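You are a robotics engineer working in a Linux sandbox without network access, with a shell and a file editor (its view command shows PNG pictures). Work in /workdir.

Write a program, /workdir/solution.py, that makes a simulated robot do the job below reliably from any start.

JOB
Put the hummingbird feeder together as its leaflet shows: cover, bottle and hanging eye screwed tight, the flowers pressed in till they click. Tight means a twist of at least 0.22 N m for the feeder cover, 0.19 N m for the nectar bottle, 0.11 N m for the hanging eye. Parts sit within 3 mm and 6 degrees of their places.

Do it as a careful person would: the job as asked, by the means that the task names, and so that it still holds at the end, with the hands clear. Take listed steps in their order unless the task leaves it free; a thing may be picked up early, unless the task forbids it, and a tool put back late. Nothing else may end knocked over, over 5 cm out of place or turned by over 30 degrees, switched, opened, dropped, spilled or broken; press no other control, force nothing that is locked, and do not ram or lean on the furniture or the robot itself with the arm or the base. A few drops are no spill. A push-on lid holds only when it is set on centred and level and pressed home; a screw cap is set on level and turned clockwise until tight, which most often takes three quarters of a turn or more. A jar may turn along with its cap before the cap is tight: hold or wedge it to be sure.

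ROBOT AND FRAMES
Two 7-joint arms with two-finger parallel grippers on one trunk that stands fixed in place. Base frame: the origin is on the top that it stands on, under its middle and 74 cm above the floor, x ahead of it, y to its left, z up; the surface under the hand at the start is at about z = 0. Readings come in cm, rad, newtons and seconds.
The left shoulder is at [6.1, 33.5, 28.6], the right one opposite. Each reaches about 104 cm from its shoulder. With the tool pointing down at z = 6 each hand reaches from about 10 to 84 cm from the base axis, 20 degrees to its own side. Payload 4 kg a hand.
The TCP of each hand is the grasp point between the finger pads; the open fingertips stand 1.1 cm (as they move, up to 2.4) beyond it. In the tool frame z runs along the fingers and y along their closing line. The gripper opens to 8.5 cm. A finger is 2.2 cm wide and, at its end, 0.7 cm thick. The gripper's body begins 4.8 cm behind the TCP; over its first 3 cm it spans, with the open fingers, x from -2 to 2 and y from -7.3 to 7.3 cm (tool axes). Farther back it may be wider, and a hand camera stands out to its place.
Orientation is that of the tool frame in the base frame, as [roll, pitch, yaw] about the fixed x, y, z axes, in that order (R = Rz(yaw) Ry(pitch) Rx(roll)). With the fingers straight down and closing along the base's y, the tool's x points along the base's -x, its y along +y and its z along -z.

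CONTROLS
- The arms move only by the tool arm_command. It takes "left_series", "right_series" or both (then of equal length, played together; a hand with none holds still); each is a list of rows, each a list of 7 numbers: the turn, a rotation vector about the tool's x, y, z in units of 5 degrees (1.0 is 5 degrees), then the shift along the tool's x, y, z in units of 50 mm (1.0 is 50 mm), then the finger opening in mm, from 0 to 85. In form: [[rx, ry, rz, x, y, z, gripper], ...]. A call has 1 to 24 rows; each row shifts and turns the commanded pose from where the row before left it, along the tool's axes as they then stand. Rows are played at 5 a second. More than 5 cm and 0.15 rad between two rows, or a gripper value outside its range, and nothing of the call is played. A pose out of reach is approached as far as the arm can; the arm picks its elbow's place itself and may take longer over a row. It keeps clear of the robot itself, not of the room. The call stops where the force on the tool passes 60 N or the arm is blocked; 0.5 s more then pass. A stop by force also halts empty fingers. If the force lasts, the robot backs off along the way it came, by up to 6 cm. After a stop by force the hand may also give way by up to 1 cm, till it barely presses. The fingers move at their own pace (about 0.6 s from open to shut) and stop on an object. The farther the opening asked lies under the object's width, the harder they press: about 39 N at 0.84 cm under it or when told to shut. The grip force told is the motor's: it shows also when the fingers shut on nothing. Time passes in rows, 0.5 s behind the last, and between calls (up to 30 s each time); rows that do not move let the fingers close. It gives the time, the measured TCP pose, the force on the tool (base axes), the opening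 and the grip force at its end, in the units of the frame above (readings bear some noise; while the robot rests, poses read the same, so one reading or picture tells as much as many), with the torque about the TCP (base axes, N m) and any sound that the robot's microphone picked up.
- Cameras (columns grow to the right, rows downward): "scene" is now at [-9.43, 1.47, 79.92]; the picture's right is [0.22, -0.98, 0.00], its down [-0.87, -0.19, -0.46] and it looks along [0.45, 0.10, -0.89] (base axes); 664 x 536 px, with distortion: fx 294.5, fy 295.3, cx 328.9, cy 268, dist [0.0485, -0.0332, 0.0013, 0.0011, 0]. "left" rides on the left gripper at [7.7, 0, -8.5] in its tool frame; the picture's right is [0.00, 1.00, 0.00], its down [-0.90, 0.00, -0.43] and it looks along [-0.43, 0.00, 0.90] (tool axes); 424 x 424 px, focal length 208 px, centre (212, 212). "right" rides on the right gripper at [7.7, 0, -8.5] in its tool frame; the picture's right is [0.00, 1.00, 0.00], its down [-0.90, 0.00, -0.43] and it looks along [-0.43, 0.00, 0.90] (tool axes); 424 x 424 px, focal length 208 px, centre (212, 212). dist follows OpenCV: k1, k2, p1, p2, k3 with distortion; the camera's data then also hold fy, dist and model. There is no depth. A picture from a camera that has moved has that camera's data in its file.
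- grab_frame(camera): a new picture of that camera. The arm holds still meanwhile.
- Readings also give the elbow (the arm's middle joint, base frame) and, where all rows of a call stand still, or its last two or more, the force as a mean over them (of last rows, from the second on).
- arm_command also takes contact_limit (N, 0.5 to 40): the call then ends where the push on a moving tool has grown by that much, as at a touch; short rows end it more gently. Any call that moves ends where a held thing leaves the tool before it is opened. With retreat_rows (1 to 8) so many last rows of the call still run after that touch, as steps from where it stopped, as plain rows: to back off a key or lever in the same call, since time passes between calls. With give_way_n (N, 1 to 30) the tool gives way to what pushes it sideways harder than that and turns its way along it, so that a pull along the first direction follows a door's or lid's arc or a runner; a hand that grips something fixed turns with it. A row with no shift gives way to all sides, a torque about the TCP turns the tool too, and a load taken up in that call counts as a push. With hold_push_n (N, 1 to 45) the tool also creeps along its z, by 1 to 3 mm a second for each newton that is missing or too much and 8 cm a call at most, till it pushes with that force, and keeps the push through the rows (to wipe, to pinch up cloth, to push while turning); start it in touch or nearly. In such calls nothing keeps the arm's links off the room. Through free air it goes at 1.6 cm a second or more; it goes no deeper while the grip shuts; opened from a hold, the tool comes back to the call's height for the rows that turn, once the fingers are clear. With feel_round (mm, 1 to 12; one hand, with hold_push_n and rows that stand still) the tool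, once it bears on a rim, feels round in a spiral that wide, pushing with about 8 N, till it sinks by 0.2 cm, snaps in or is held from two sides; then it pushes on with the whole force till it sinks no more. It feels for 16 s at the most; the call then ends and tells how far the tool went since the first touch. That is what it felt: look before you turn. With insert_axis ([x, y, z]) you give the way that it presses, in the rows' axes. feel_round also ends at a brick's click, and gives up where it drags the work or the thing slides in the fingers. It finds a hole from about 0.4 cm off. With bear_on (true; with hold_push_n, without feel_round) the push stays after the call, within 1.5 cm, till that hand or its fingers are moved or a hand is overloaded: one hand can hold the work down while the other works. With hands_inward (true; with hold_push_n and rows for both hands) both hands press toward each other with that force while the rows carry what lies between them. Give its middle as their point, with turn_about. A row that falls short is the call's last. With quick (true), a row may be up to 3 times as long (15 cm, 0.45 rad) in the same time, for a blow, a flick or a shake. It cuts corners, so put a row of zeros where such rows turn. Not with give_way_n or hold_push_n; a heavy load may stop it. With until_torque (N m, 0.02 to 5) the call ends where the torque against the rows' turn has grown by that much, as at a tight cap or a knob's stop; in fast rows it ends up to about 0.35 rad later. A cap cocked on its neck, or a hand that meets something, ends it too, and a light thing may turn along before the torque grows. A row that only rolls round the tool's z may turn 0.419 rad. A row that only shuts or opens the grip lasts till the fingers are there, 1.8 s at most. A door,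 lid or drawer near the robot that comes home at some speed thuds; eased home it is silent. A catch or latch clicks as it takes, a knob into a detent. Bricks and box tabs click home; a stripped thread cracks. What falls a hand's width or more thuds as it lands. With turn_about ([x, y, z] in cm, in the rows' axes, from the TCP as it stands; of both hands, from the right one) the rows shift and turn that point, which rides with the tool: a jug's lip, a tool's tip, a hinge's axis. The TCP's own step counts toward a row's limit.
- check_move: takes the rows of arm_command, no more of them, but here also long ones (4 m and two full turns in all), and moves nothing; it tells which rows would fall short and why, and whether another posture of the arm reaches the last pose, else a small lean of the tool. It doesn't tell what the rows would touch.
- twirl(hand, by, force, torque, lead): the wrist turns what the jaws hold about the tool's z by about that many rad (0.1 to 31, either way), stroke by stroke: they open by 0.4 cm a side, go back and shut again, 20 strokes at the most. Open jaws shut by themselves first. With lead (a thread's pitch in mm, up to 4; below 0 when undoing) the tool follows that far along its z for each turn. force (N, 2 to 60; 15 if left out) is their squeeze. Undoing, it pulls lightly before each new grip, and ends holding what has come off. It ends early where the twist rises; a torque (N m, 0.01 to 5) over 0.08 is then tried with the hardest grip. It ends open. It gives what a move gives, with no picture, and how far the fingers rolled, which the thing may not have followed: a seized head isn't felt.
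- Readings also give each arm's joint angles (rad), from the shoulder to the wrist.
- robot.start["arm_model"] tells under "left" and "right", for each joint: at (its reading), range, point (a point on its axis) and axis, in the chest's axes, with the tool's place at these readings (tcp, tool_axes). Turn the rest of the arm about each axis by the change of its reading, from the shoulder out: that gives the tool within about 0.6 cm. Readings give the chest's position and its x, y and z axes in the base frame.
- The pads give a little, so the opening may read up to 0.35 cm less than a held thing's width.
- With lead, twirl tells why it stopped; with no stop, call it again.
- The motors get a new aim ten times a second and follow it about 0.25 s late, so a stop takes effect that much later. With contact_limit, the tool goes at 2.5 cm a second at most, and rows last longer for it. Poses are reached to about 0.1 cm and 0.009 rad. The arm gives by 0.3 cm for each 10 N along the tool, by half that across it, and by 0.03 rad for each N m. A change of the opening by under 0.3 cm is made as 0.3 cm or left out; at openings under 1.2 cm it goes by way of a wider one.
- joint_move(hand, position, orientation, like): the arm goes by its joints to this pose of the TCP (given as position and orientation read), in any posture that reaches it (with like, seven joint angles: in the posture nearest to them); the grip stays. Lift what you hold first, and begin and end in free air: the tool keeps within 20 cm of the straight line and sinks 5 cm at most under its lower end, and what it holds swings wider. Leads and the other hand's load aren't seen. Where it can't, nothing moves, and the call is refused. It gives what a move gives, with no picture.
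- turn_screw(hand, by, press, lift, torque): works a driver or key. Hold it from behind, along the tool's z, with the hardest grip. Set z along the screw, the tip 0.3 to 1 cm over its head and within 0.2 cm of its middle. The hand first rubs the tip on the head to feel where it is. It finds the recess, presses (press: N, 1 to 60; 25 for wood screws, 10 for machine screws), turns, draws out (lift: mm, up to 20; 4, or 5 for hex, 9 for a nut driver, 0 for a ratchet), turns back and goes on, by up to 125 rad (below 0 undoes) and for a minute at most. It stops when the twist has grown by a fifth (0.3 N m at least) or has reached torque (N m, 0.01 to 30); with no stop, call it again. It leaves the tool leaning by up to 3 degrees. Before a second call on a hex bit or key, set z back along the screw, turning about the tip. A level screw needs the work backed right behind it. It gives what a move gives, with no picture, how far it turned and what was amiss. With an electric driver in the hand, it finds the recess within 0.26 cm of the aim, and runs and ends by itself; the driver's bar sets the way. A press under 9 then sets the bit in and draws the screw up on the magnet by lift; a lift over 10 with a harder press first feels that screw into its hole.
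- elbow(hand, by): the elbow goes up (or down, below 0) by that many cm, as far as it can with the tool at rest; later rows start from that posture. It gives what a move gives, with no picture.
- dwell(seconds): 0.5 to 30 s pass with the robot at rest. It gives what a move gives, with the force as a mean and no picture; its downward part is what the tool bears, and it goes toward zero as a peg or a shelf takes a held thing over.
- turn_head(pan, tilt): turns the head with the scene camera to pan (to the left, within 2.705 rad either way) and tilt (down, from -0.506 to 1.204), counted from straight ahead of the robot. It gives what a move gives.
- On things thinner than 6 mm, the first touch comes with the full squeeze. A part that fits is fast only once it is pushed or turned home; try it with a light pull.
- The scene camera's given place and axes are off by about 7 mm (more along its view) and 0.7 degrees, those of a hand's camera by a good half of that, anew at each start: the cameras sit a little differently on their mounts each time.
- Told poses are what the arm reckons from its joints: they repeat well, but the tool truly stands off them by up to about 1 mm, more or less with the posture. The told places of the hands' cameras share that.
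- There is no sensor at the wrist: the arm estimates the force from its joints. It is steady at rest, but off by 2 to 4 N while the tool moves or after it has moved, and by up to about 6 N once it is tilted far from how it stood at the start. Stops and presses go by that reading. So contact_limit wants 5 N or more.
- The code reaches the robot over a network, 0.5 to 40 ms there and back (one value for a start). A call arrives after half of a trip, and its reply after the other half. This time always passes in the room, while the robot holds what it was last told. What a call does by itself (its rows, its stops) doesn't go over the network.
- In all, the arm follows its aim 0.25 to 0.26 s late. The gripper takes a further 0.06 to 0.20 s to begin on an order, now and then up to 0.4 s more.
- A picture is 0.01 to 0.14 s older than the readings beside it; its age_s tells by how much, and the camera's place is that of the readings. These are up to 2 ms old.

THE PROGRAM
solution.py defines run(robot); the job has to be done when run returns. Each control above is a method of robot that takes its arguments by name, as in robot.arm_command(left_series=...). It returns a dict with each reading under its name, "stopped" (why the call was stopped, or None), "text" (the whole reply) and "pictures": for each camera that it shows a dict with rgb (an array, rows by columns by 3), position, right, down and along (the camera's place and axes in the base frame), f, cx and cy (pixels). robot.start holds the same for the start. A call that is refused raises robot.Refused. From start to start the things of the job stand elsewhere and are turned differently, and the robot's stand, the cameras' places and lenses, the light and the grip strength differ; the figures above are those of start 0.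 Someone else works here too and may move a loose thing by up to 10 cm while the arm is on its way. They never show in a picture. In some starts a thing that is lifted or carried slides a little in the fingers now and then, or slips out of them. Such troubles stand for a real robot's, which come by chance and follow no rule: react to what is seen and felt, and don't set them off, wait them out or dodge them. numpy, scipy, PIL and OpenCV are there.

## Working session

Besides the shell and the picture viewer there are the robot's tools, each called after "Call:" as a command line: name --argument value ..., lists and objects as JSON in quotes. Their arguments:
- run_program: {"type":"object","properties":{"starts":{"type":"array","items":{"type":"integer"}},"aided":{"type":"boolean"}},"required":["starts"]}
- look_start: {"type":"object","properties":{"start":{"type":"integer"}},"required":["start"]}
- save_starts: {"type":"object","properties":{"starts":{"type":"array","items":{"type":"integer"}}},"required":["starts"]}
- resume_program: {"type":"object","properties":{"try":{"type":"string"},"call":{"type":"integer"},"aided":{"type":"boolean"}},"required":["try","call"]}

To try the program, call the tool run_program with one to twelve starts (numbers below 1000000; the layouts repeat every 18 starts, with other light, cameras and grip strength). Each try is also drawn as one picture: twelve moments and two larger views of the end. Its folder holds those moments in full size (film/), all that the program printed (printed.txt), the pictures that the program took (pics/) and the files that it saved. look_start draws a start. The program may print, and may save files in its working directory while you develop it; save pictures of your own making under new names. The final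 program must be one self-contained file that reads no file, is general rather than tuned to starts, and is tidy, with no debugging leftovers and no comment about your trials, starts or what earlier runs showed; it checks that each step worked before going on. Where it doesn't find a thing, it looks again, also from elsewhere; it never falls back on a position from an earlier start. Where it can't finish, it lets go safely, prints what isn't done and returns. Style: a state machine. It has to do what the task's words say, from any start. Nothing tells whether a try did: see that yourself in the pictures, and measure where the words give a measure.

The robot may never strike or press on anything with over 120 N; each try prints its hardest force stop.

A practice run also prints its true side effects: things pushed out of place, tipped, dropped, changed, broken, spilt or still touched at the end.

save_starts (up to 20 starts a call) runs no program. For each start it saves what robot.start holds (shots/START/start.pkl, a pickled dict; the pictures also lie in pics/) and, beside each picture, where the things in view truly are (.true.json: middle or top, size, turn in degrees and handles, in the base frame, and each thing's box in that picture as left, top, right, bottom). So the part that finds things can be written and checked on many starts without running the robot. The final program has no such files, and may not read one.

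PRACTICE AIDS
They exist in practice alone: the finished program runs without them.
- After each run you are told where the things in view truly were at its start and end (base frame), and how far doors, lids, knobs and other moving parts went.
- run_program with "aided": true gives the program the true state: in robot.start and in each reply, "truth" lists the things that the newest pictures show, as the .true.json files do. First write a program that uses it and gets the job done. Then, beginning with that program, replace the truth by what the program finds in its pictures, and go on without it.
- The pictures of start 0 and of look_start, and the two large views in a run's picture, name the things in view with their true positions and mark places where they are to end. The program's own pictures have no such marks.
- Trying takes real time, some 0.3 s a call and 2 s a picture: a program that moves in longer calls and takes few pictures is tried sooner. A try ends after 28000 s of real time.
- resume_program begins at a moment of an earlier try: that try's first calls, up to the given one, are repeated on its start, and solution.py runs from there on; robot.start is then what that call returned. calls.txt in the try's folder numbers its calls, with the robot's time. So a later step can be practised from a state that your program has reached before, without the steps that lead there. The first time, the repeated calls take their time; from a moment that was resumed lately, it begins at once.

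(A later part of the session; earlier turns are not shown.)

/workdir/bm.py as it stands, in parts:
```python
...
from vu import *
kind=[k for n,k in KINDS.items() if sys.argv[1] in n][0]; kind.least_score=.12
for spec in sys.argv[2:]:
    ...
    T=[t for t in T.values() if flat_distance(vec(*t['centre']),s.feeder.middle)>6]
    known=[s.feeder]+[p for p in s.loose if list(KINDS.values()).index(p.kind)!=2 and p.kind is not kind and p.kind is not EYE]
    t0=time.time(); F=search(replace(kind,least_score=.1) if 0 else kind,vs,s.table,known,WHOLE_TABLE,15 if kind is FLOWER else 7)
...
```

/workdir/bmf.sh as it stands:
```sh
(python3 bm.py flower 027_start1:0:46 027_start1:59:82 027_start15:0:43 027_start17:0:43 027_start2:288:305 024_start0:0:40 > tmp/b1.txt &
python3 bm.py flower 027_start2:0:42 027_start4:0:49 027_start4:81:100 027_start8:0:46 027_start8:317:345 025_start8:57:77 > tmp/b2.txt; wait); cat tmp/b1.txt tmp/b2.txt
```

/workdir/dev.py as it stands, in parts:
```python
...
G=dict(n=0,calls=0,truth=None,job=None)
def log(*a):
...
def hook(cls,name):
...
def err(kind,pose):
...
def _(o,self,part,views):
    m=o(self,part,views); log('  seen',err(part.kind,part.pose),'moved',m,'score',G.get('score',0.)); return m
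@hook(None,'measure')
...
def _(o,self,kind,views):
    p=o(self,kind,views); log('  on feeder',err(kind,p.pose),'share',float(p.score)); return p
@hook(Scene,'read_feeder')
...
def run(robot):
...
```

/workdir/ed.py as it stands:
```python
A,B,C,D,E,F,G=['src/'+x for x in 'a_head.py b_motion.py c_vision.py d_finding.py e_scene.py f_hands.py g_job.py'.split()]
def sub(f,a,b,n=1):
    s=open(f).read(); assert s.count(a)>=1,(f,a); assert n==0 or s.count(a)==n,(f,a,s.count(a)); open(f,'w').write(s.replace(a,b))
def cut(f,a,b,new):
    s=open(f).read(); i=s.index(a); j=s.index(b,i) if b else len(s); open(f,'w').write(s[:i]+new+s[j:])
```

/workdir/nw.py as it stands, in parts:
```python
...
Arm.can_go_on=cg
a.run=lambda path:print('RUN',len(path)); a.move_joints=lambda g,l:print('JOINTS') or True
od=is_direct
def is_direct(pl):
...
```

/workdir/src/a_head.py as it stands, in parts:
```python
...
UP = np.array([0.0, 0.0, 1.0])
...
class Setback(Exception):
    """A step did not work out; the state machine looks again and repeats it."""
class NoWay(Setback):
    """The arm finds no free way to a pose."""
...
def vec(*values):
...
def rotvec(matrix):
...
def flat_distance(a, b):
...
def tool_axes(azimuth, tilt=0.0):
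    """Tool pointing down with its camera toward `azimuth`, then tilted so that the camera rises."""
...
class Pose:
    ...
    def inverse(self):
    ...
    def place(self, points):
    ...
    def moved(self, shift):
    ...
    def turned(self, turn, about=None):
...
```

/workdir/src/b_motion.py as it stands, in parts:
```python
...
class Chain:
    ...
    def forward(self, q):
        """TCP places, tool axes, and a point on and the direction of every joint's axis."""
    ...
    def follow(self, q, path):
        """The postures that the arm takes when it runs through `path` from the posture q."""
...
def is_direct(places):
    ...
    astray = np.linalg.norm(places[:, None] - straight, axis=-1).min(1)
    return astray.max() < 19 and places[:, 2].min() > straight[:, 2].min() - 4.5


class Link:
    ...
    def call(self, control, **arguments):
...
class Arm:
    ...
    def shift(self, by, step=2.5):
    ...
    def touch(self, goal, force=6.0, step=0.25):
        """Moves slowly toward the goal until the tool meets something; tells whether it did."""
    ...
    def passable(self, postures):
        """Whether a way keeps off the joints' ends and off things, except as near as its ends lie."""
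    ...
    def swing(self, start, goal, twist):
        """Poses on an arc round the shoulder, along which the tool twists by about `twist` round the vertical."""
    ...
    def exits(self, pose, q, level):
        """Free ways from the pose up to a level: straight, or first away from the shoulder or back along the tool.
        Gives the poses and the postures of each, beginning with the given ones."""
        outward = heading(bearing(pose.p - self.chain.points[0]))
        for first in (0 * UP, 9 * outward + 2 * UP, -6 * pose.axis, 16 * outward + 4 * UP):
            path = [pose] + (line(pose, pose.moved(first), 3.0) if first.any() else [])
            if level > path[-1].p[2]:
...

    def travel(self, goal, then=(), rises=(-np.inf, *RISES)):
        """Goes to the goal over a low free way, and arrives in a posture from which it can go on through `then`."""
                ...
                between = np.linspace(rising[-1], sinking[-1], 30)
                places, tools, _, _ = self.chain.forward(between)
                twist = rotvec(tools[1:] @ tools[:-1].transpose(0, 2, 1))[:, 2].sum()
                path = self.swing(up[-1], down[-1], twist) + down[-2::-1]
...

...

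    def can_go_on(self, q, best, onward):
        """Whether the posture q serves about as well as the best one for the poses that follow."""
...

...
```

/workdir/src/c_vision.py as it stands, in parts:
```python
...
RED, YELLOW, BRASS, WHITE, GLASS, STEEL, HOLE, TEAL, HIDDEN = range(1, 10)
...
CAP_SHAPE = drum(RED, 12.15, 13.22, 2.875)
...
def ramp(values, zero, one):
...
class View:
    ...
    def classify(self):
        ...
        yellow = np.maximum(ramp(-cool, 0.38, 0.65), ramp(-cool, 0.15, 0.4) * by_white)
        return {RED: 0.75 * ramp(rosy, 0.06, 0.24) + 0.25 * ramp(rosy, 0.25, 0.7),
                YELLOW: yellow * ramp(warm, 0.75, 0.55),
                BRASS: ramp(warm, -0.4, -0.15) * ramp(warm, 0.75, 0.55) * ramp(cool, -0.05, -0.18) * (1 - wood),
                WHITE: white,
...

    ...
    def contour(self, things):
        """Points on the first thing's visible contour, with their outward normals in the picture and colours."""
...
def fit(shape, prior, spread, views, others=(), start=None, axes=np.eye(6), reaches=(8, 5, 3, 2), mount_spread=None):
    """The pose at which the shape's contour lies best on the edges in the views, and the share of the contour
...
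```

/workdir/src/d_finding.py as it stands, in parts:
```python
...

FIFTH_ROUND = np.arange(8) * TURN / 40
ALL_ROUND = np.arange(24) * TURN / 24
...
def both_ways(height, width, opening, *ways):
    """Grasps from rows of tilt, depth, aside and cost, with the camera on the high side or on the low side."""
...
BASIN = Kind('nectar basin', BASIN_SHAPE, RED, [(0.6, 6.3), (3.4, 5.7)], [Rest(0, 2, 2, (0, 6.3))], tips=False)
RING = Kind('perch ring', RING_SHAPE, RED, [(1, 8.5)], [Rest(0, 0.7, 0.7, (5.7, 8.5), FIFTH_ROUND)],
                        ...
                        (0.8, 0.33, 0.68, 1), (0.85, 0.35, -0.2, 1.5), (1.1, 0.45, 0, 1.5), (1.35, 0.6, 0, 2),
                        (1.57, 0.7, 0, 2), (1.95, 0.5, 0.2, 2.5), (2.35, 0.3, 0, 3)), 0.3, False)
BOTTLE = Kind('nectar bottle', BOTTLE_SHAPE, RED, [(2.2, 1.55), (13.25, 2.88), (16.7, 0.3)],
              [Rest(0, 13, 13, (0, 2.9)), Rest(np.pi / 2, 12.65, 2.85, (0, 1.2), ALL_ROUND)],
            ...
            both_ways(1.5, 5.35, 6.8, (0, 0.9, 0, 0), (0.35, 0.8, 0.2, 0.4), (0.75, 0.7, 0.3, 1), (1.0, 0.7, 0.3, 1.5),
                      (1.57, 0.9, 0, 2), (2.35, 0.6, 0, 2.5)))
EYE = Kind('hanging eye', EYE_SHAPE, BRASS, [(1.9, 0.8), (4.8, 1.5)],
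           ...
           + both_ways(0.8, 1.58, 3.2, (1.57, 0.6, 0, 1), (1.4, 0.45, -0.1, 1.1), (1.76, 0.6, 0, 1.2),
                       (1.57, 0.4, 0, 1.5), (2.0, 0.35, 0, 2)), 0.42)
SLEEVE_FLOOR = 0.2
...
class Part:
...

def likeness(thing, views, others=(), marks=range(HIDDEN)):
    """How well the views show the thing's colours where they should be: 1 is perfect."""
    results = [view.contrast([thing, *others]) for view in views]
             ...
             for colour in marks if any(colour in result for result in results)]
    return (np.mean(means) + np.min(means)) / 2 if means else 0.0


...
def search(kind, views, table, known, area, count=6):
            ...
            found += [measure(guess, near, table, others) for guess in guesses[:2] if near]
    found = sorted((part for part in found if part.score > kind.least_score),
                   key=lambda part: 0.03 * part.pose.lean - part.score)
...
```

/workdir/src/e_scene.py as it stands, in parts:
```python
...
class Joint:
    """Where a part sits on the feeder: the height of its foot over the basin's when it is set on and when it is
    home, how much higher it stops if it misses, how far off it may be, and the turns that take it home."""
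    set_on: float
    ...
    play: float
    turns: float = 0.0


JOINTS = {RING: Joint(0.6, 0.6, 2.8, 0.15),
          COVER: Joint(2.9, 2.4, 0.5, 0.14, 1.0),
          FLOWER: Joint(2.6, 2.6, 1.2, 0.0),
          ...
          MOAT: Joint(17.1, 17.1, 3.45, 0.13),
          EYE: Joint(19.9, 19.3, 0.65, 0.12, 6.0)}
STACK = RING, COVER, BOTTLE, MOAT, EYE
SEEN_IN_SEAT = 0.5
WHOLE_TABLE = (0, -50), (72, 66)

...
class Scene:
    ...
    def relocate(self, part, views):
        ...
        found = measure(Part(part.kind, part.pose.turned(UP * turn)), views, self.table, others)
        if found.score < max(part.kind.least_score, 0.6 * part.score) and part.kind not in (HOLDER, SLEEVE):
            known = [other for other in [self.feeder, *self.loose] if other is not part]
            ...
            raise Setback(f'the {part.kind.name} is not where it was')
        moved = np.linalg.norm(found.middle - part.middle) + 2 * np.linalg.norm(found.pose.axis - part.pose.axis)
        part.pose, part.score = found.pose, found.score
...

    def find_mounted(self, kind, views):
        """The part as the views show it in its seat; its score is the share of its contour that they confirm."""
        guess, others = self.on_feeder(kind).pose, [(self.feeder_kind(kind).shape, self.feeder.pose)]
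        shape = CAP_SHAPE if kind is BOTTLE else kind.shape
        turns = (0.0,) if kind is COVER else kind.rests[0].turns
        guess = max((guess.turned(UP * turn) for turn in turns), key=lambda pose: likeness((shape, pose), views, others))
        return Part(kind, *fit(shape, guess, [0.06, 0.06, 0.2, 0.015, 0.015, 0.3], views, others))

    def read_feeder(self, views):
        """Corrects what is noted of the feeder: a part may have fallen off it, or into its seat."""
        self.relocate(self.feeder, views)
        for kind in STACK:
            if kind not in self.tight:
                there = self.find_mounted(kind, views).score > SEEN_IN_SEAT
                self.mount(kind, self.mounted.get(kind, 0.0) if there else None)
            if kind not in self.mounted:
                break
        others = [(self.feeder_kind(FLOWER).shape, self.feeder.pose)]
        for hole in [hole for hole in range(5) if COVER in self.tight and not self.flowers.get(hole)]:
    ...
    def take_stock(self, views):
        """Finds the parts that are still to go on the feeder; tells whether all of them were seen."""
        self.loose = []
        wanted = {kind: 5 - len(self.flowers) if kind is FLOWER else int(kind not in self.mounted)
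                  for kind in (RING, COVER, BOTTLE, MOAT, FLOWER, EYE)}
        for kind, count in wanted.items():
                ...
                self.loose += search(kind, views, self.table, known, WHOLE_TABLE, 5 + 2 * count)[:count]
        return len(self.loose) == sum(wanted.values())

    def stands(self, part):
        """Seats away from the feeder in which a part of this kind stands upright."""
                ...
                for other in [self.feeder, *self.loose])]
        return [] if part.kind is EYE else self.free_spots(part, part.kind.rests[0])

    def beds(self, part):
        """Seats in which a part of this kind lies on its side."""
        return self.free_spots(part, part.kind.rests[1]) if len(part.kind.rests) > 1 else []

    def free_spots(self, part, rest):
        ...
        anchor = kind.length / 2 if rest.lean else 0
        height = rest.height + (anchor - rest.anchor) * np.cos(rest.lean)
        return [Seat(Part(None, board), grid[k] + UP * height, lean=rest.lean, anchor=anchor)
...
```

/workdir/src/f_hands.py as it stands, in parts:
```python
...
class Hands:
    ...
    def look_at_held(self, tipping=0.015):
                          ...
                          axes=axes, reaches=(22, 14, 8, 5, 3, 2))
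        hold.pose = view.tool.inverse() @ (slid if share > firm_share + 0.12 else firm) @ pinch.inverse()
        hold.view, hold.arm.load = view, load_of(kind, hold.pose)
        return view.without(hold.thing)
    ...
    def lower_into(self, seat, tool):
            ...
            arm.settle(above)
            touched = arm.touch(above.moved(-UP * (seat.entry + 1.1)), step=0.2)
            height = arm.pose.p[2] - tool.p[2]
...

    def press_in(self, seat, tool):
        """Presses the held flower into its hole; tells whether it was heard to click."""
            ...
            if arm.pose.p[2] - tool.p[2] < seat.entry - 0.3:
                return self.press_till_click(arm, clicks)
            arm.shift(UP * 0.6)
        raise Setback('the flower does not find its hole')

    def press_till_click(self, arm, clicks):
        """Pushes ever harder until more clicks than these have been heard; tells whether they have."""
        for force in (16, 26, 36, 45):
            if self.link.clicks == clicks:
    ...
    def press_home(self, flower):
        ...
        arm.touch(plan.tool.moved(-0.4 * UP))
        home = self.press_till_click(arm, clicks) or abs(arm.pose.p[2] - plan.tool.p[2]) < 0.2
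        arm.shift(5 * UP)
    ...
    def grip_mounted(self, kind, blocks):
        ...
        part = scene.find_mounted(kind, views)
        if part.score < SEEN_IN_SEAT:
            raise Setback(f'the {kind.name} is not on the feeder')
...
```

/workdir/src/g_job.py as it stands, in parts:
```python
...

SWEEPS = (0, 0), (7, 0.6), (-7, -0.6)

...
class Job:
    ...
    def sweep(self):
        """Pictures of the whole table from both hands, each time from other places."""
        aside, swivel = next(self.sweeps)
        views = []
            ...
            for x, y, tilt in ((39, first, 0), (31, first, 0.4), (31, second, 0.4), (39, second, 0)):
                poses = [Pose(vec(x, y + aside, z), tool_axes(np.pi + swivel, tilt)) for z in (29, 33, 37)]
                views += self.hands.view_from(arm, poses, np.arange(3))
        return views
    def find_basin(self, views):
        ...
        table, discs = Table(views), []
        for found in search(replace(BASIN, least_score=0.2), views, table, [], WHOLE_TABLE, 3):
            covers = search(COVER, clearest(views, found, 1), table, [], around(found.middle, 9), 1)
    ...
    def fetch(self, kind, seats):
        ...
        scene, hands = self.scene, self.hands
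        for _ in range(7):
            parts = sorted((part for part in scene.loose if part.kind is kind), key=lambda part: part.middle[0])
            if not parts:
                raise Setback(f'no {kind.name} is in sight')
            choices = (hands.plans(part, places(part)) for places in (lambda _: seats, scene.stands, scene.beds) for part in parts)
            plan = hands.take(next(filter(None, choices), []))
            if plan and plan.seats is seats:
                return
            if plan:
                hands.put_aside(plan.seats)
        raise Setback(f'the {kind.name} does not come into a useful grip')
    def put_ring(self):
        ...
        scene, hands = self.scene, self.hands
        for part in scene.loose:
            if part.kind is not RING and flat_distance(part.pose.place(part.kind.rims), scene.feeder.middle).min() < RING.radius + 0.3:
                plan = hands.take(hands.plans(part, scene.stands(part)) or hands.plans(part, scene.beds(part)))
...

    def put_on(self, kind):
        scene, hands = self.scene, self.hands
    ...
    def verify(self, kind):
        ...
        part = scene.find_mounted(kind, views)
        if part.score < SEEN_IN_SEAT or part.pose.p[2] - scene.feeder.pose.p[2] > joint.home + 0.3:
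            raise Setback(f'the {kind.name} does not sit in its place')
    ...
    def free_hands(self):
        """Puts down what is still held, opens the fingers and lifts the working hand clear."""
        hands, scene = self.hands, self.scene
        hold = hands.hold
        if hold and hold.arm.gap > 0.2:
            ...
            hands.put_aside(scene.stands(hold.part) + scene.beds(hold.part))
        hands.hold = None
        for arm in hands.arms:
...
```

```bash
cd /workdir && cat > e.py <<'EOF'
from ed import *
# ---- motion
sub(B,'''        """Free ways from the pose up to a level: straight, or first away from the shoulder or back along the tool.
        Gives the poses and the postures of each, beginning with the given ones."""''','''        """Free ways from the pose up to a level: straight, or first back along the tool, or away from the shoulder
        or toward it. Gives the poses and the postures of each, beginning with the given ones."""''')
sub(B,'''        for first in (0 * UP, 9 * outward + 2 * UP, -6 * pose.axis, 16 * outward + 4 * UP):
''','''        aside = [16 * outward + 4 * UP] if flat_distance(pose.p, self.chain.points[0]) < 60 else [3 * UP - 8 * outward]
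        for first in [0 * UP, 9 * outward + 2 * UP, -6 * pose.axis] + aside:
''')
cut(B,'''                places, tools, _, _ = self.chain.forward(between)
''','''    def can_go_on''','''                _, tools, _, _ = self.chain.forward(between)
                twist = rotvec(tools[1:] @ tools[:-1].transpose(0, 2, 1))[:, 2].sum()
                path = self.swing(up[-1], down[-1], twist) + down[-2::-1]
                postures = np.vstack([rising, self.chain.follow(rising[-1], path)])
                if self.passable(postures) and self.can_go_on(postures[-1], posture, onward):
                    return self.run(up[1:] + path)
                by_joints.append((up, down, between, np.vstack([rising, between, sinking[::-1]])))
        for up, down, between, postures in by_joints:
            if self.passable(postures):
                self.run(up)
                if self.move_joints(between):
                    return self.run(down[::-1])
                return self.travel(goal, then, rises[3:])
        raise NoWay(f'no free way for the {self.side} arm')

    def move_joints(self, postures):
        """Goes through the postures by the joints, in legs that are about straight; tells whether the robot did."""
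        places, tools, _, _ = self.chain.forward(postures)
        if len(postures) > 4 and not is_direct(places):
            half = len(postures) // 2
            return self.move_joints(postures[:half + 1]) and self.move_joints(postures[half:])
        try:
            self.link.call('joint_move', hand=self.side, position=places[-1].tolist(), like=postures[-1].tolist(),
                           orientation=Rotation.from_matrix(tools[-1]).as_euler('xyz').tolist())
        except Refusal:
            return False
        if np.linalg.norm(self.pose.p - places[-1]) > 1.2:
            raise Setback(f'the {self.side} arm did not arrive')
        return True

''')
sub(B,"return astray.max() < 19 and places[:, 2].min() > straight[:, 2].min() - 4.5","return astray.max() < 17 and places[:, 2].min() > straight[:, 2].min() - 4")
# ---- vision
sub(C,'''        return {RED: 0.75''','''        brass = np.maximum(ramp(warm, -0.4, -0.15) * ramp(cool, -0.05, -0.18), ramp(cool, -0.13, -0.25))
        return {RED: 0.75''')
sub(C,"BRASS: ramp(warm, -0.4, -0.15) * ramp(warm, 0.75, 0.55) * ramp(cool, -0.05, -0.18) * (1 - wood),","BRASS: brass * ramp(warm, 0.75, 0.55) * (1 - wood),")
# ---- parts
sub(D,'''(1.57, 0.7, 0, 2), (1.95, 0.5, 0.2, 2.5), (2.35, 0.3, 0, 3)), 0.3, False)''','''(1.57, 0.7, 0, 2), (1.95, 0.5, 0.2, 2.5), (2.35, 0.3, 0, 3))
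              + both_ways(0.4, 0.68, 2, (2.35, 0.28, -0.35, 3.2)), 0.3, False)''')
sub(D,'''                      (1.57, 0.9, 0, 2), (2.35, 0.6, 0, 2.5)))''','''                      (1.57, 0.9, 0, 2)) + both_ways(0.8, 5.1, 6.8, (2.35, 0.6, 0, 2.5)))''')
sub(D,'''def likeness(thing, views, others=(), marks=range(HIDDEN)):
    """How well the views show the thing's colours where they should be: 1 is perfect."""''','''def likeness(thing, views, others=(), marks=range(HIDDEN), unseen=0.0):
    """How well the views show the thing's colours where they should be: 1 is perfect."""''')
sub(D,"if means else 0.0","if means else unseen")
sub(D,"if part.score > kind.least_score),","if part.score > DOUBTFUL * kind.least_score),")
sub(D,'''FIFTH_ROUND =''','''DOUBTFUL = 0.7
FIFTH_ROUND =''')
# ---- scene
sub(E,'''    home, how much higher it stops if it misses, how far off it may be, and the turns that take it home."""''','''    home, how much higher it stops if it misses, how far off it may be, the turns that take it home, and the
    share of its contour that pictures have to confirm for it to count as there."""''')
sub(E,'''    turns: float = 0.0

''','''    turns: float = 0.0
    least_share: float = 0.42

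''')
sub(E,"Joint(2.9, 2.4, 0.5, 0.14, 1.0)","Joint(2.9, 2.4, 0.5, 0.14, 1.0, 0.62)")
sub(E,"Joint(19.9, 19.3, 0.65, 0.12, 6.0)","Joint(19.9, 19.3, 0.65, 0.12, 6.0, 0.3)")
sub(E,"SEEN_IN_SEAT = 0.5\n","")
sub(E,"WHOLE_TABLE = (0, -50), (72, 66)","WHOLE_TABLE = (0, -50), (67, 66)")
cut(E,'''        if found.score < max(part.kind.least_score, 0.6 * part.score)''','''        moved = np.linalg''','''        found.score = min(found.score, likeness(found.thing, views[-1:], others, part.kind.marks, unseen=1))
        if found.score < max(part.kind.least_score, 0.6 * part.score) and part.kind not in (HOLDER, SLEEVE):
            known = [other for other in [self.feeder, *self.loose] if other is not part]
            for rival in search(part.kind, views[-1:], self.table, known, around(part.middle, 20), 3)[:1]:
                found = rival if rival.score > max(found.score + 0.1, part.kind.least_score) else found
        if found.score < DOUBTFUL * part.kind.least_score:
            raise Setback(f'the {part.kind.name} is not where it was')
''')
cut(E,'''    def find_mounted''','''        others = [(self.feeder_kind(FLOWER)''','''    def find_mounted(self, kind, views):
        """The part as the views show it in its seat, or None if it isn't there."""
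        guess, others = self.on_feeder(kind).pose, [(self.feeder_kind(kind).shape, self.feeder.pose)]
        shape = CAP_SHAPE if kind is BOTTLE else kind.shape
        guesses = [guess.turned(UP * turn) for turn in ((0.0,) if kind is COVER else kind.rests[0].turns)]
        guess = max(guesses, key=lambda pose: likeness((shape, pose), views, others))
        pose, share = fit(shape, guess, [0.06, 0.06, 0.2, 0.015, 0.015, 0.3], views, others)
        return Part(kind, pose, share) if share > JOINTS[kind].least_share else None

    def read_feeder(self, views):
        """Corrects what is noted of the feeder: its top part may have fallen off, or the next one into its seat."""
        self.relocate(self.feeder, views)
        for kind in STACK[max(len(self.mounted) - 1, 0):len(self.mounted) + 1]:
            if kind not in self.tight:
                self.mount(kind, self.mounted.get(kind, 0.0) if self.find_mounted(kind, views) else None)
            if kind not in self.tight and (kind not in self.mounted or JOINTS[kind].turns):
                break
''')
sub(E,'''tells whether all of them were seen."""''','''tells whether all of them were seen clearly."""''')
sub(E,"for kind in (RING, COVER, BOTTLE, MOAT, FLOWER, EYE)}","for kind in (*STACK, FLOWER)}")
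sub(E,"return len(self.loose) == sum(wanted.values())","return sum(part.score > part.kind.least_score for part in self.loose) == sum(wanted.values())")
sub(E,"return [] if part.kind is EYE else self.free_spots(part, part.kind.rests[0])","return self.free_spots(part, part.kind.rests[0])")
sub(E,"return self.free_spots(part, part.kind.rests[1]) if len(part.kind.rests) > 1 else []","return [seat for rest in part.kind.rests if 0.5 < rest.lean < 2.5 for seat in self.free_spots(part, rest)]")
sub(E,"height = rest.height + (anchor - rest.anchor) * np.cos(rest.lean)","height = rest.height + (anchor - rest.anchor) * np.cos(rest.lean) + 0.25")
# ---- hands
cut(F,'''        hold.pose = view.tool.inverse() @ (slid''','''        hold.view,''','''        firm_seen, slid_seen = (len(view.contour([(shape, pose), *others])[0]) for pose in (firm, slid))
        has_slid = (share - 0.4) * slid_seen > (firm_share - 0.28) * firm_seen + 8 and share > 0.6
        hold.pose = view.tool.inverse() @ (slid if has_slid else firm) @ pinch.inverse()
''')
sub(F,"touched = arm.touch(above.moved(-UP * (seat.entry + 1.1)), step=0.2)","touched = arm.touch(above.moved(-UP * (seat.entry + 2)), step=0.2)")
sub(F,'''    def press_in(self''','''    def let_go(self):
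        """Puts the held part down on a free place or, failing that, on what is right beneath it."""
        part, arm = self.hold.part, self.hold.arm
        for _ in range(2):
            try:
                arm.shift(3 * UP)
                return self.put_aside(self.scene.stands(part) + self.scene.beds(part))
            except Setback:
                if not self.hold or arm.gap < 0.2:
                    return
        arm.touch(arm.pose.moved(-arm.pose.p[2] * UP), step=0.5)
        self.release()

    def press_in(self''')
sub(F,"return self.press_till_click(arm, clicks)\n","return self.press_till_click(arm, clicks, (16, 24))\n")
sub(F,"def press_till_click(self, arm, clicks):","def press_till_click(self, arm, clicks, forces):")
sub(F,"for force in (16, 26, 36, 45):","for force in forces:")
sub(F,"home = self.press_till_click(arm, clicks) or","home = self.press_till_click(arm, clicks, (16, 26, 36, 45)) or")
sub(F,"if part.score < SEEN_IN_SEAT:","if not part:")
# ---- job
sub(G,"SWEEPS = (0, 0), (7, 0.6), (-7, -0.6)","SWEEPS = (2, 0, 29), (9, 0.6, 23), (-6, -0.6, 23)")
sub(G,"aside, swivel = next(self.sweeps)","aside, swivel, height = next(self.sweeps)")
sub(G,"poses = [Pose(vec(x, y + aside, z), tool_axes(np.pi + swivel, tilt)) for z in (29, 33, 37)]\n                views += self.hands.view_from(arm, poses, np.arange(3))",
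 "poses = [Pose(vec(x, y + aside, height + 4 * k), tool_axes(np.pi + swivel, tilt)) for k in range(4)]\n                views += self.hands.view_from(arm, poses, np.arange(4))")
sub(G,"search(replace(BASIN, least_score=0.2), views","search(replace(BASIN, least_score=0.28), views")
cut(G,'''        for part in scene.loose:
            if part.kind is not RING''','''    def put_on''','''        for _ in range(7):
            parts = scene.in_way_of_ring()
            if not parts:
                return self.put_on(RING)
            plan = hands.take(hands.plans(parts[0], scene.stands(parts[0])) or hands.plans(parts[0], scene.beds(parts[0])))
            if plan:
                hands.put_aside(plan.seats)
        raise Setback('the place for the perch ring does not get clear')

''')
sub(E,'''    def stands(self''','''    def in_way_of_ring(self):
        return [part for part in self.loose if part.kind is not RING
                and flat_distance(part.pose.place(part.kind.rims), self.feeder.middle).min() < RING.radius + 0.3]

    def stands(self''')
sub(G,"if part.score < SEEN_IN_SEAT or","if not part or")
cut(G,'''        hands, scene = self.hands, self.scene
        hold = hands.hold''','''        hands.hold = None''','''        hands = self.hands
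        if hands.hold and hands.hold.arm.gap > 0.2:
            hands.let_go()
''')
sub('dev.py','''    p=o(self,kind,views); log('  on feeder',err(kind,p.pose),'share',float(p.score)); return p''','''    p=o(self,kind,views); log('  on feeder',err(kind,G['fit'][0]),'share',G['fit'][1]); return p
@hook(None,'fit')
def _(o,*a,**k):
    G['fit']=r=o(*a,**k); return r''')
sub('dev.py',"""log('  seen',err(part.kind,part.pose),'moved',m,'score',G.get('score',0.))""","""log('  seen',err(part.kind,part.pose),'moved',m,'score',float(part.score))""")
EOF
python3 e.py; export OMP_NUM_THREADS=1; sed -i 's/kind.least_score=.12/kind.least_score=.2/; s/p.kind is not kind and p.kind is not EYE/p.kind is not kind and (p.kind is not FLOWER)/; s/list(KINDS.values()).index(p.kind)!=2 and //' bm.py; bash bmf.sh; python3 bm.py eye 027_start1:0:46 027_start15:0:43 027_start17:0:43 027_start2:0:42 027_start4:0:49 027_start8:0:46 027_start15:530:547 024_start0:0:40; python3 nw.py 027_start4 79 | tail -1; python3 u10.py | grep -v "^[0-9]"
```

```text
027_start1:0:46 MISS good 0.72 0.69 0.69 0.61 0.57 BAD 5s
027_start1:59:82 MISS good 0.59 0.54 0.47 0.36 0.24 BAD 0.24@[28. 52.]/61 4s
027_start15:0:43 MISS good 0.53 0.48 0.48 0.39 0.36 BAD 6s
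027_start17:0:43 MISS good 0.70 0.62 0.61 0.61 0.52 BAD 4s
027_start2:288:305 MISS good 0.41 BAD 3s
024_start0:0:40 MISS [17. 44.] good 0.67 0.63 0.58 0.54 BAD 4s
027_start2:0:42 MISS good 0.63 0.61 0.57 0.53 0.51 BAD 4s
027_start4:0:49 MISS good 0.72 0.69 0.68 0.65 0.64 BAD 4s
027_start4:81:100 MISS good 0.69 0.64 0.64 0.56 0.50 BAD 4s
027_start8:0:46 MISS good 0.57 0.55 0.48 0.37 0.33 BAD 3s
027_start8:317:345 MISS good 0.31 BAD 3s
025_start8:57:77 MISS good 0.45 0.48 0.40 0.34 0.28 BAD 4s
027_start1:0:46 MISS good 0.66 BAD 0.24@[ 13. -48.]/0 0.23@[53. -2.]/25 0.22@[49. 56.]/89 0.17@[26. 55.]/0 2s
027_start15:0:43 MISS good 0.68 BAD 0.41@[49. 36.]/98 0.37@[49. 30.]/104 0.21@[48. 26.]/110 2s
027_start17:0:43 MISS good 0.75 BAD 0.27@[ 48. -15.]/21 0.18@[ 12. -49.]/26 0.17@[ 15. -50.]/30 0.15@[ 67. -21.]/0 2s
027_start2:0:42 MISS good 0.65 BAD 0.19@[19. 46.]/3 0.18@[30. 52.]/0 0.14@[18. 14.]/4 2s
027_start4:0:49 MISS good 0.76 BAD 0.24@[19. 37.]/11 0.19@[19. 24.]/7 0.16@[ 20. -32.]/10 3s
027_start8:0:46 MISS good 0.61 BAD 0.37@[19. 47.]/24 2s
027_start15:530:547 MISS good 0.66 BAD 0.46@[49. 35.]/95 0.34@[48. 25.]/90 0.26@[48. 32.]/30 0.15@[ 67. -18.]/16 2s
024_start0:0:40 MISS good 0.67 BAD 2s
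RUN 1
nectar bottle [50.56 -1.47  3.73] 91.51627626693919 0.537013489092587
ant moat [34.31  8.86  1.98] 0.0983213718084335 0.8998542229599606
flower [13.28 18.43  1.2 ] 179.9945709718692 0.6026554391222362
hanging eye [ 40.68 -11.17   1.61] 100.85291444494764 0.722629999176409
feeder 1 []
stands 4 []
beds 4 [('right', 2.35, np.float64(4.01)), ('right', 2.35, np.float64(4.02)), ('right', -2.35, np.float64(4.03)), ('right', -2.35, np.float64(4.03)), ('right', -2.35, np.float64(4.04))]Traceback (most recent call last):
  File "/workdir/nw.py", line 24, in <module>
    try: a.travel(goal,[Pose(*x) for x in d['then']])
         ~~~~~~~~^^^^^^^^^^^^^^^^^^^^^^^^^^^^^^^^^^^^
  File "<string>", line 465, in travel
TypeError: <lambda>() missing 1 required positional argument: 'l'
```

```bash
cd /workdir && sed -i 's/(2.0, 0.35, 0, 2)), 0.42)/(2.0, 0.35, 0, 2)), 0.5)/' src/d_finding.py && sed -i 's/lambda g,l:print/lambda g:print/' nw.py && python3 build.py dev 4 && python3 -c "import solution"
```

```text
(no output)
```

Call:
run_program --starts '[1,2,3,7,10,11]' --aided true

```text
start 1: the program ran to its end; ended at 1082 s after 626 calls; force stops 0; side effects: none; picture: runs/028_start1/film.png
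truly, at the start (base frame, cm): perch ring middle [42.5, 44.5, 1.4], turned -90.0 degrees; ant moat middle [35.9, 11.8, 2.0], turned -20.0 degrees; feeder cover middle [23.3, 2.8, 2.6], turned -172.0 degrees; feeding flower middle [27.9, 50.4, 2.1], turned -11.0 degrees; feeding flower middle [23.0, 47.8, 2.1], turned 141.0 degrees; feeding flower middle [16.7, 35.4, 1.2], turned -107.0 degrees; feeding flower middle [22.3, 39.4, 2.1], turned 149.0 degrees; feeding flower middle [25.6, 55.3, 2.1], turned 179.0 degrees; nectar bottle middle [58.4, -5.5, 2.8], turned 35.0 degrees; hanging eye middle [46.7, -1.9, 1.6], turned 162.0 degrees; orange t-shirt middle [41.9, 68.2, 3.8], its own corners (two of the hem, then the upper outer ends) [[40.4, 66.2, 0.5], [41.2, 71.3, 0.6], [38.4, 76.6, 0.5], [47.0, 63.6, 0.5]], the middle of its top edge [41.5, 70.8, 7.4], 18% lying open; nectar basin middle [31.4, 23.5, 2.6], turned -90.0 degrees; teal board middle [35.9, 21.0, 1.3], turned -90.0 degrees; hummingbird feeder leaflet middle [63.3, 21.0, 13.3], turned -90.0 degrees; dryer ball middle [24.7, 64.5, 3.2], turned -90.0 degrees; wash basket middle [36.9, 69.0, 2.8], turned -90.0 degrees
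truly, at the end (base frame, cm): perch ring middle [31.0, 23.5, 2.0], turned -126.0 degrees; ant moat middle [31.0, 23.5, 19.1], turned -19.0 degrees; feeder cover middle [31.1, 23.5, 5.0], turned -175.0 degrees; feeding flower middle [35.0, 25.2, 4.7], turned -104.0 degrees; feeding flower middle [33.9, 20.2, 4.7], turned 148.0 degrees; feeding flower middle [26.9, 24.4, 4.7], turned -113.0 degrees; feeding flower middle [28.8, 19.8, 4.7], turned 70.0 degrees; feeding flower middle [30.7, 27.8, 4.7], turned -175.0 degrees; nectar bottle middle [31.1, 23.5, 13.1], turned -123.0 degrees; hanging eye middle [31.1, 23.5, 22.6], turned 172.0 degrees; dryer ball middle [24.7, 64.5, 3.2], turned -90.0 degrees; orange t-shirt middle [41.9, 68.2, 3.8], its own corners (two of the hem, then the upper outer ends) [[40.4, 66.2, 0.5], [41.2, 71.3, 0.6], [38.4, 76.6, 0.5], [47.0, 63.6, 0.5]], the middle of its top edge [41.5, 70.8, 7.4], 18% lying open; wash basket middle [36.9, 69.0, 2.8], turned -90.0 degrees
[344 546s] setback: the feeder is not where it was
[626 1082s] the feeder is put together

start 2: the program ran to its end; ended at 1330 s after 876 calls; force stops 0; side effects: none; picture: runs/028_start2/film.png
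truly, at the start (base frame, cm): perch ring middle [42.5, 44.5, 1.4], turned -90.0 degrees; ant moat middle [34.3, 8.8, 2.0], turned 91.0 degrees; feeder cover middle [21.2, -4.0, 2.6], turned 80.0 degrees; feeding flower middle [24.0, 43.8, 2.1], turned -4.0 degrees; feeding flower middle [29.9, 51.7, 2.1], turned -177.0 degrees; feeding flower middle [17.4, 14.0, 1.2], turned -44.0 degrees; feeding flower middle [18.2, 46.7, 1.2], turned 121.0 degrees; feeding flower middle [22.1, 21.7, 2.1], turned 177.0 degrees; nectar bottle middle [50.5, -1.6, 3.7], turned 73.0 degrees; hanging eye middle [40.6, -11.3, 1.6], turned -164.0 degrees; orange t-shirt middle [41.9, 68.2, 3.8], its own corners (two of the hem, then the upper outer ends) [[40.4, 66.2, 0.5], [41.2, 71.3, 0.6], [38.4, 76.6, 0.5], [47.0, 63.6, 0.5]], the middle of its top edge [41.5, 70.8, 7.4], 18% lying open; teal board middle [35.9, 21.0, 1.3], turned -90.0 degrees; dryer ball middle [24.7, 64.5, 3.2], turned -90.0 degrees; nectar basin middle [31.4, 23.5, 2.6], turned -90.0 degrees; wash basket middle [36.9, 69.0, 2.8], turned -90.0 degrees; hummingbird feeder leaflet middle [63.3, 21.0, 13.3], turned -90.0 degrees
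truly, at the end (base frame, cm): perch ring middle [31.6, 24.3, 2.0], turned -131.0 degrees; ant moat middle [31.6, 24.3, 19.1], turned 87.0 degrees; feeder cover middle [31.6, 24.3, 5.0], turned 66.0 degrees; feeding flower middle [35.5, 22.6, 4.7], turned -78.0 degrees; feeding flower middle [34.4, 27.5, 4.7], turned -101.0 degrees; feeding flower middle [31.1, 20.0, 4.7], turned -57.0 degrees; feeding flower middle [29.4, 28.0, 4.7], turned 132.0 degrees; feeding flower middle [27.4, 23.4, 4.7], turned 118.0 degrees; nectar bottle middle [31.6, 24.3, 13.1], turned 21.0 degrees; hanging eye middle [31.6, 24.3, 22.6], turned 163.0 degrees; dryer ball middle [24.7, 64.5, 3.2], turned -90.0 degrees; orange t-shirt middle [41.9, 68.2, 3.8], its own corners (two of the hem, then the upper outer ends) [[40.4, 66.2, 0.5], [41.2, 71.3, 0.6], [38.4, 76.6, 0.5], [47.0, 63.6, 0.5]], the middle of its top edge [41.5, 70.8, 7.4], 18% lying open; wash basket middle [36.9, 69.0, 2.8], turned -90.0 degrees
[519 658s] setback: the nectar bottle does not go into its seat
[679 941s] setback: the feeder is not where it was
[876 1330s] the feeder is put together

start 3: the program ran to its end; ended at 949 s after 550 calls; force stops 0; side effects: none; picture: runs/028_start3/film.png
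truly, at the start (base frame, cm): perch ring middle [37.5, 29.5, 1.4], turned -90.0 degrees; ant moat middle [33.9, -17.2, 2.0], turned -90.0 degrees; feeder cover middle [15.9, -15.4, 2.6], turned 106.0 degrees; feeding flower middle [17.4, 39.6, 2.1], turned -176.0 degrees; feeding flower middle [18.3, 18.8, 2.1], turned -110.0 degrees; feeding flower middle [12.1, 23.2, 1.2], turned -98.0 degrees; feeding flower middle [12.3, 10.8, 1.2], turned 173.0 degrees; feeding flower middle [23.7, -4.7, 2.1], turned -96.0 degrees; nectar bottle middle [41.5, -19.3, 3.8], turned -6.0 degrees; hanging eye middle [33.7, -22.6, 1.6], turned 3.0 degrees; hummingbird feeder leaflet middle [58.3, 6.0, 13.3], turned -90.0 degrees; teal board middle [30.9, 6.0, 1.3], turned -90.0 degrees; nectar basin middle [26.4, 8.5, 2.6], turned -90.0 degrees; orange t-shirt middle [36.9, 53.2, 3.8], its own corners (two of the hem, then the upper outer ends) [[35.4, 51.2, 0.5], [36.2, 56.3, 0.6], [33.4, 61.6, 0.5], [42.0, 48.6, 0.5]], the middle of its top edge [36.5, 55.8, 7.4], 18% lying open; dryer ball middle [19.7, 49.5, 3.2], turned -90.0 degrees; wash basket middle [31.9, 54.0, 2.8], turned -90.0 degrees
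truly, at the end (base frame, cm): perch ring middle [26.8, 8.7, 2.0], turned -54.0 degrees; ant moat middle [26.9, 8.7, 19.1], turned -97.0 degrees; feeder cover middle [26.8, 8.6, 5.0], turned 101.0 degrees; feeding flower middle [28.9, 4.9, 4.7], turned -157.0 degrees; feeding flower middle [22.9, 10.5, 4.7], turned -125.0 degrees; feeding flower middle [31.0, 9.4, 4.7], turned -108.0 degrees; feeding flower middle [27.4, 12.9, 4.7], turned -150.0 degrees; feeding flower middle [23.9, 5.5, 4.7], turned -77.0 degrees; nectar bottle middle [26.8, 8.6, 13.1], turned -144.0 degrees; hanging eye middle [26.8, 8.7, 22.6], turned -77.0 degrees; dryer ball middle [19.7, 49.5, 3.2], turned -90.0 degrees; orange t-shirt middle [36.9, 53.2, 3.8], its own corners (two of the hem, then the upper outer ends) [[35.4, 51.2, 0.5], [36.2, 56.3, 0.6], [33.4, 61.6, 0.5], [42.0, 48.6, 0.5]], the middle of its top edge [36.5, 55.8, 7.4], 18% lying open; wash basket middle [31.9, 54.0, 2.8], turned -90.0 degrees; folded teal t-shirt middle [39.0, -41.3, 3.1], turned -89.0 degrees; wooden tray middle [19.0, -38.0, 1.6], turned -90.0 degrees; folded blue t-shirt middle [38.8, -41.0, 1.0], turned -91.0 degrees
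[449 742s] setback: no room to turn the hanging eye
[550 949s] the feeder is put together

start 7: the program ran to its end; ended at 1081 s after 637 calls; force stops 1, the hardest at 68 N; side effects: none; picture: runs/028_start7/film.png
truly, at the start (base frame, cm): perch ring middle [37.5, 29.5, 1.4], turned -90.0 degrees; ant moat middle [33.4, -18.8, 2.0], turned 89.0 degrees; feeder cover middle [19.8, -11.8, 2.6], turned -86.0 degrees; feeding flower middle [22.8, 25.3, 2.1], turned -46.0 degrees; feeding flower middle [19.1, 30.2, 2.1], turned -128.0 degrees; feeding flower middle [12.4, 12.5, 1.2], turned -172.0 degrees; feeding flower middle [17.7, 18.0, 2.1], turned -123.0 degrees; feeding flower middle [17.7, 35.9, 2.1], turned 89.0 degrees; nectar bottle middle [49.0, -22.3, 3.5], turned -67.0 degrees; hanging eye middle [40.0, -19.7, 1.6], turned 139.0 degrees; orange t-shirt middle [36.9, 53.2, 3.8], its own corners (two of the hem, then the upper outer ends) [[35.4, 51.2, 0.5], [36.2, 56.3, 0.6], [33.4, 61.6, 0.5], [42.0, 48.6, 0.5]], the middle of its top edge [36.5, 55.8, 7.4], 18% lying open; wash basket middle [31.9, 54.0, 2.8], turned -90.0 degrees; hummingbird feeder leaflet middle [58.3, 6.0, 13.3], turned -90.0 degrees; teal board middle [30.9, 6.0, 1.3], turned -90.0 degrees; nectar basin middle [26.4, 8.5, 2.6], turned -90.0 degrees; dryer ball middle [19.7, 49.5, 3.2], turned -90.0 degrees
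truly, at the end (base frame, cm): perch ring middle [26.0, 9.2, 2.0], turned -123.0 degrees; ant moat middle [26.0, 9.3, 19.1], turned 87.0 degrees; feeder cover middle [26.0, 9.3, 5.0], turned -98.0 degrees; feeding flower middle [29.8, 11.3, 4.7], turned -96.0 degrees; feeding flower middle [24.0, 5.4, 4.7], turned -147.0 degrees; feeding flower middle [21.7, 9.9, 4.7], turned 142.0 degrees; feeding flower middle [25.2, 13.5, 4.7], turned -149.0 degrees; feeding flower middle [29.0, 6.3, 4.7], turned 84.0 degrees; nectar bottle middle [26.0, 9.3, 13.1], turned 114.0 degrees; hanging eye middle [25.9, 9.3, 22.6], turned -69.0 degrees; dryer ball middle [19.7, 49.5, 3.2], turned -90.0 degrees; orange t-shirt middle [36.9, 53.2, 3.8], its own corners (two of the hem, then the upper outer ends) [[35.4, 51.2, 0.5], [36.2, 56.3, 0.6], [33.4, 61.6, 0.5], [42.0, 48.6, 0.5]], the middle of its top edge [36.5, 55.8, 7.4], 18% lying open; wash basket middle [31.9, 54.0, 2.8], turned -90.0 degrees; folded teal t-shirt middle [39.0, -41.3, 3.1], turned -89.0 degrees; wooden tray middle [19.0, -38.0, 1.6], turned -90.0 degrees; folded blue t-shirt middle [38.8, -41.0, 1.0], turned -91.0 degrees
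[302 441s] setback: the right arm did not arrive: stopped in row 1 (right hand): the force on the tool passed its limit at 68 N (the readings are from after the stop); the commanded pose is now the measured one
[554 895s] setback: no room to turn the hanging eye
[637 1081s] the feeder is put together

start 10: the program ran to its end; ended at 888 s after 515 calls; force stops 0; side effects: none; picture: runs/028_start10/film.png
truly, at the start (base frame, cm): perch ring middle [42.5, 47.1, 1.4], turned 179.0 degrees; ant moat middle [33.5, 6.6, 2.0], turned 116.0 degrees; feeder cover middle [19.2, -7.0, 2.6], turned -156.0 degrees; feeding flower middle [24.7, 47.5, 2.1], turned 1.0 degrees; feeding flower middle [21.7, 32.4, 2.1], turned -83.0 degrees; feeding flower middle [21.6, 37.2, 2.1], turned 150.0 degrees; feeding flower middle [21.0, 51.7, 2.1], turned -36.0 degrees; feeding flower middle [20.5, 21.8, 2.1], turned 168.0 degrees; nectar bottle middle [52.6, -7.6, 3.8], turned 85.0 degrees; hanging eye middle [45.7, -6.0, 1.6], turned -91.0 degrees; teal board middle [35.9, 21.0, 1.3], turned -90.0 degrees; nectar basin middle [31.4, 23.5, 2.6], turned -90.0 degrees; hummingbird feeder leaflet middle [63.3, 21.0, 13.3], turned -90.0 degrees; folded teal t-shirt middle [44.0, -26.3, 3.1], turned -89.0 degrees; wooden tray middle [24.0, -23.0, 1.6], turned -90.0 degrees; folded blue t-shirt middle [43.8, -26.0, 1.0], turned -91.0 degrees
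truly, at the end (base frame, cm): perch ring middle [31.2, 23.8, 2.0], turned 168.0 degrees; ant moat middle [31.2, 23.9, 19.1], turned 115.0 degrees; feeder cover middle [31.2, 23.9, 5.0], turned -163.0 degrees; feeding flower middle [34.8, 26.3, 4.7], turned 2.0 degrees; feeding flower middle [29.8, 19.8, 4.7], turned -107.0 degrees; feeding flower middle [34.6, 21.3, 4.7], turned 164.0 degrees; feeding flower middle [30.0, 28.0, 4.7], turned -13.0 degrees; feeding flower middle [26.9, 24.0, 4.7], turned 173.0 degrees; nectar bottle middle [31.2, 23.9, 13.1], turned 82.0 degrees; hanging eye middle [45.7, -5.9, 1.6], turned -91.0 degrees; dryer ball middle [24.7, 64.5, 3.2], turned -90.0 degrees; orange t-shirt middle [41.9, 68.2, 3.8], its own corners (two of the hem, then the upper outer ends) [[40.4, 66.2, 0.5], [41.2, 71.4, 0.6], [38.3, 76.6, 0.5], [47.0, 63.6, 0.5]], the middle of its top edge [41.5, 70.8, 7.4], 18% lying open; wash basket middle [36.9, 69.0, 2.8], turned -90.0 degrees
[251 372s] setback: the part slipped out of the fingers
[424 659s] setback: no arm gets to the part
[451 723s] setback: no arm gets to the part
[485 812s] setback: no arm gets to the part
[511 878s] setback: no arm gets to the part
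[515 888s] not done: set the hanging eye on, screw the hanging eye tight

start 11: the program ran to its end; ended at 1882 s after 1104 calls; force stops 0; side effects: none; picture: runs/028_start11/film.png
truly, at the start (base frame, cm): perch ring middle [37.5, 29.5, 1.4], turned -90.0 degrees; ant moat middle [33.9, -17.2, 2.0], turned -90.0 degrees; feeder cover middle [22.5, -16.6, 2.6], turned -82.0 degrees; feeding flower middle [14.4, 9.1, 2.1], turned 167.0 degrees; feeding flower middle [15.7, 32.5, 2.1], turned 131.0 degrees; feeding flower middle [15.5, -4.9, 2.1], turned -60.0 degrees; feeding flower middle [12.2, 25.8, 1.2], turned -89.0 degrees; feeding flower middle [18.9, 39.3, 2.1], turned 133.0 degrees; nectar bottle middle [46.3, -18.8, 3.7], turned 74.0 degrees; hanging eye middle [48.8, -26.3, 0.9], turned -9.0 degrees; orange t-shirt middle [36.9, 53.2, 3.8], its own corners (two of the hem, then the upper outer ends) [[35.4, 51.2, 0.5], [36.2, 56.3, 0.6], [33.4, 61.6, 0.5], [42.0, 48.6, 0.5]], the middle of its top edge [36.5, 55.8, 7.4], 18% lying open; wash basket middle [31.9, 54.0, 2.8], turned -90.0 degrees; dryer ball middle [19.7, 49.5, 3.2], turned -90.0 degrees; hummingbird feeder leaflet middle [58.3, 6.0, 13.3], turned -90.0 degrees; teal board middle [30.9, 6.0, 1.3], turned -90.0 degrees; nectar basin middle [26.4, 8.5, 2.6], turned -90.0 degrees
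truly, at the end (base frame, cm): perch ring middle [26.7, 8.5, 2.0], turned 171.0 degrees; ant moat middle [26.7, 8.5, 19.1], turned -90.0 degrees; feeder cover middle [26.7, 8.5, 5.0], turned -82.0 degrees; feeding flower middle [30.5, 6.5, 4.7], turned 137.0 degrees; feeding flower middle [24.8, 12.4, 4.7], turned 121.0 degrees; feeding flower middle [25.9, 4.3, 4.7], turned -62.0 degrees; feeding flower middle [29.8, 11.5, 4.7], turned -153.0 degrees; feeding flower middle [22.4, 8.0, 4.7], turned -178.0 degrees; nectar bottle middle [26.7, 8.5, 13.1], turned 173.0 degrees; hanging eye middle [48.8, -26.3, 0.9], turned -8.0 degrees; dryer ball middle [19.7, 49.5, 3.2], turned -90.0 degrees; orange t-shirt middle [36.9, 53.2, 3.8], its own corners (two of the hem, then the upper outer ends) [[35.4, 51.2, 0.5], [36.2, 56.3, 0.6], [33.4, 61.6, 0.5], [42.0, 48.6, 0.5]], the middle of its top edge [36.5, 55.8, 7.4], 18% lying open; wash basket middle [31.9, 54.0, 2.8], turned -90.0 degrees; folded teal t-shirt middle [39.0, -41.3, 3.1], turned -89.0 degrees; wooden tray middle [19.0, -38.0, 1.6], turned -90.0 degrees; folded blue t-shirt middle [38.8, -41.0, 1.0], turned -91.0 degrees
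[309 554s] setback: the flower is not where it was
[551 924s] setback: the flower does not come into a useful grip
[753 1172s] setback: the flower does not come into a useful grip
[846 1343s] setback: no way to put the nectar bottle down
[1008 1653s] setback: no arm gets to the part
[1042 1737s] setback: no arm gets to the part
[1066 1784s] setback: no arm gets to the part
[1100 1872s] setback: no arm gets to the part
[1104 1882s] not done: set the hanging eye on, screw the hanging eye tight
```

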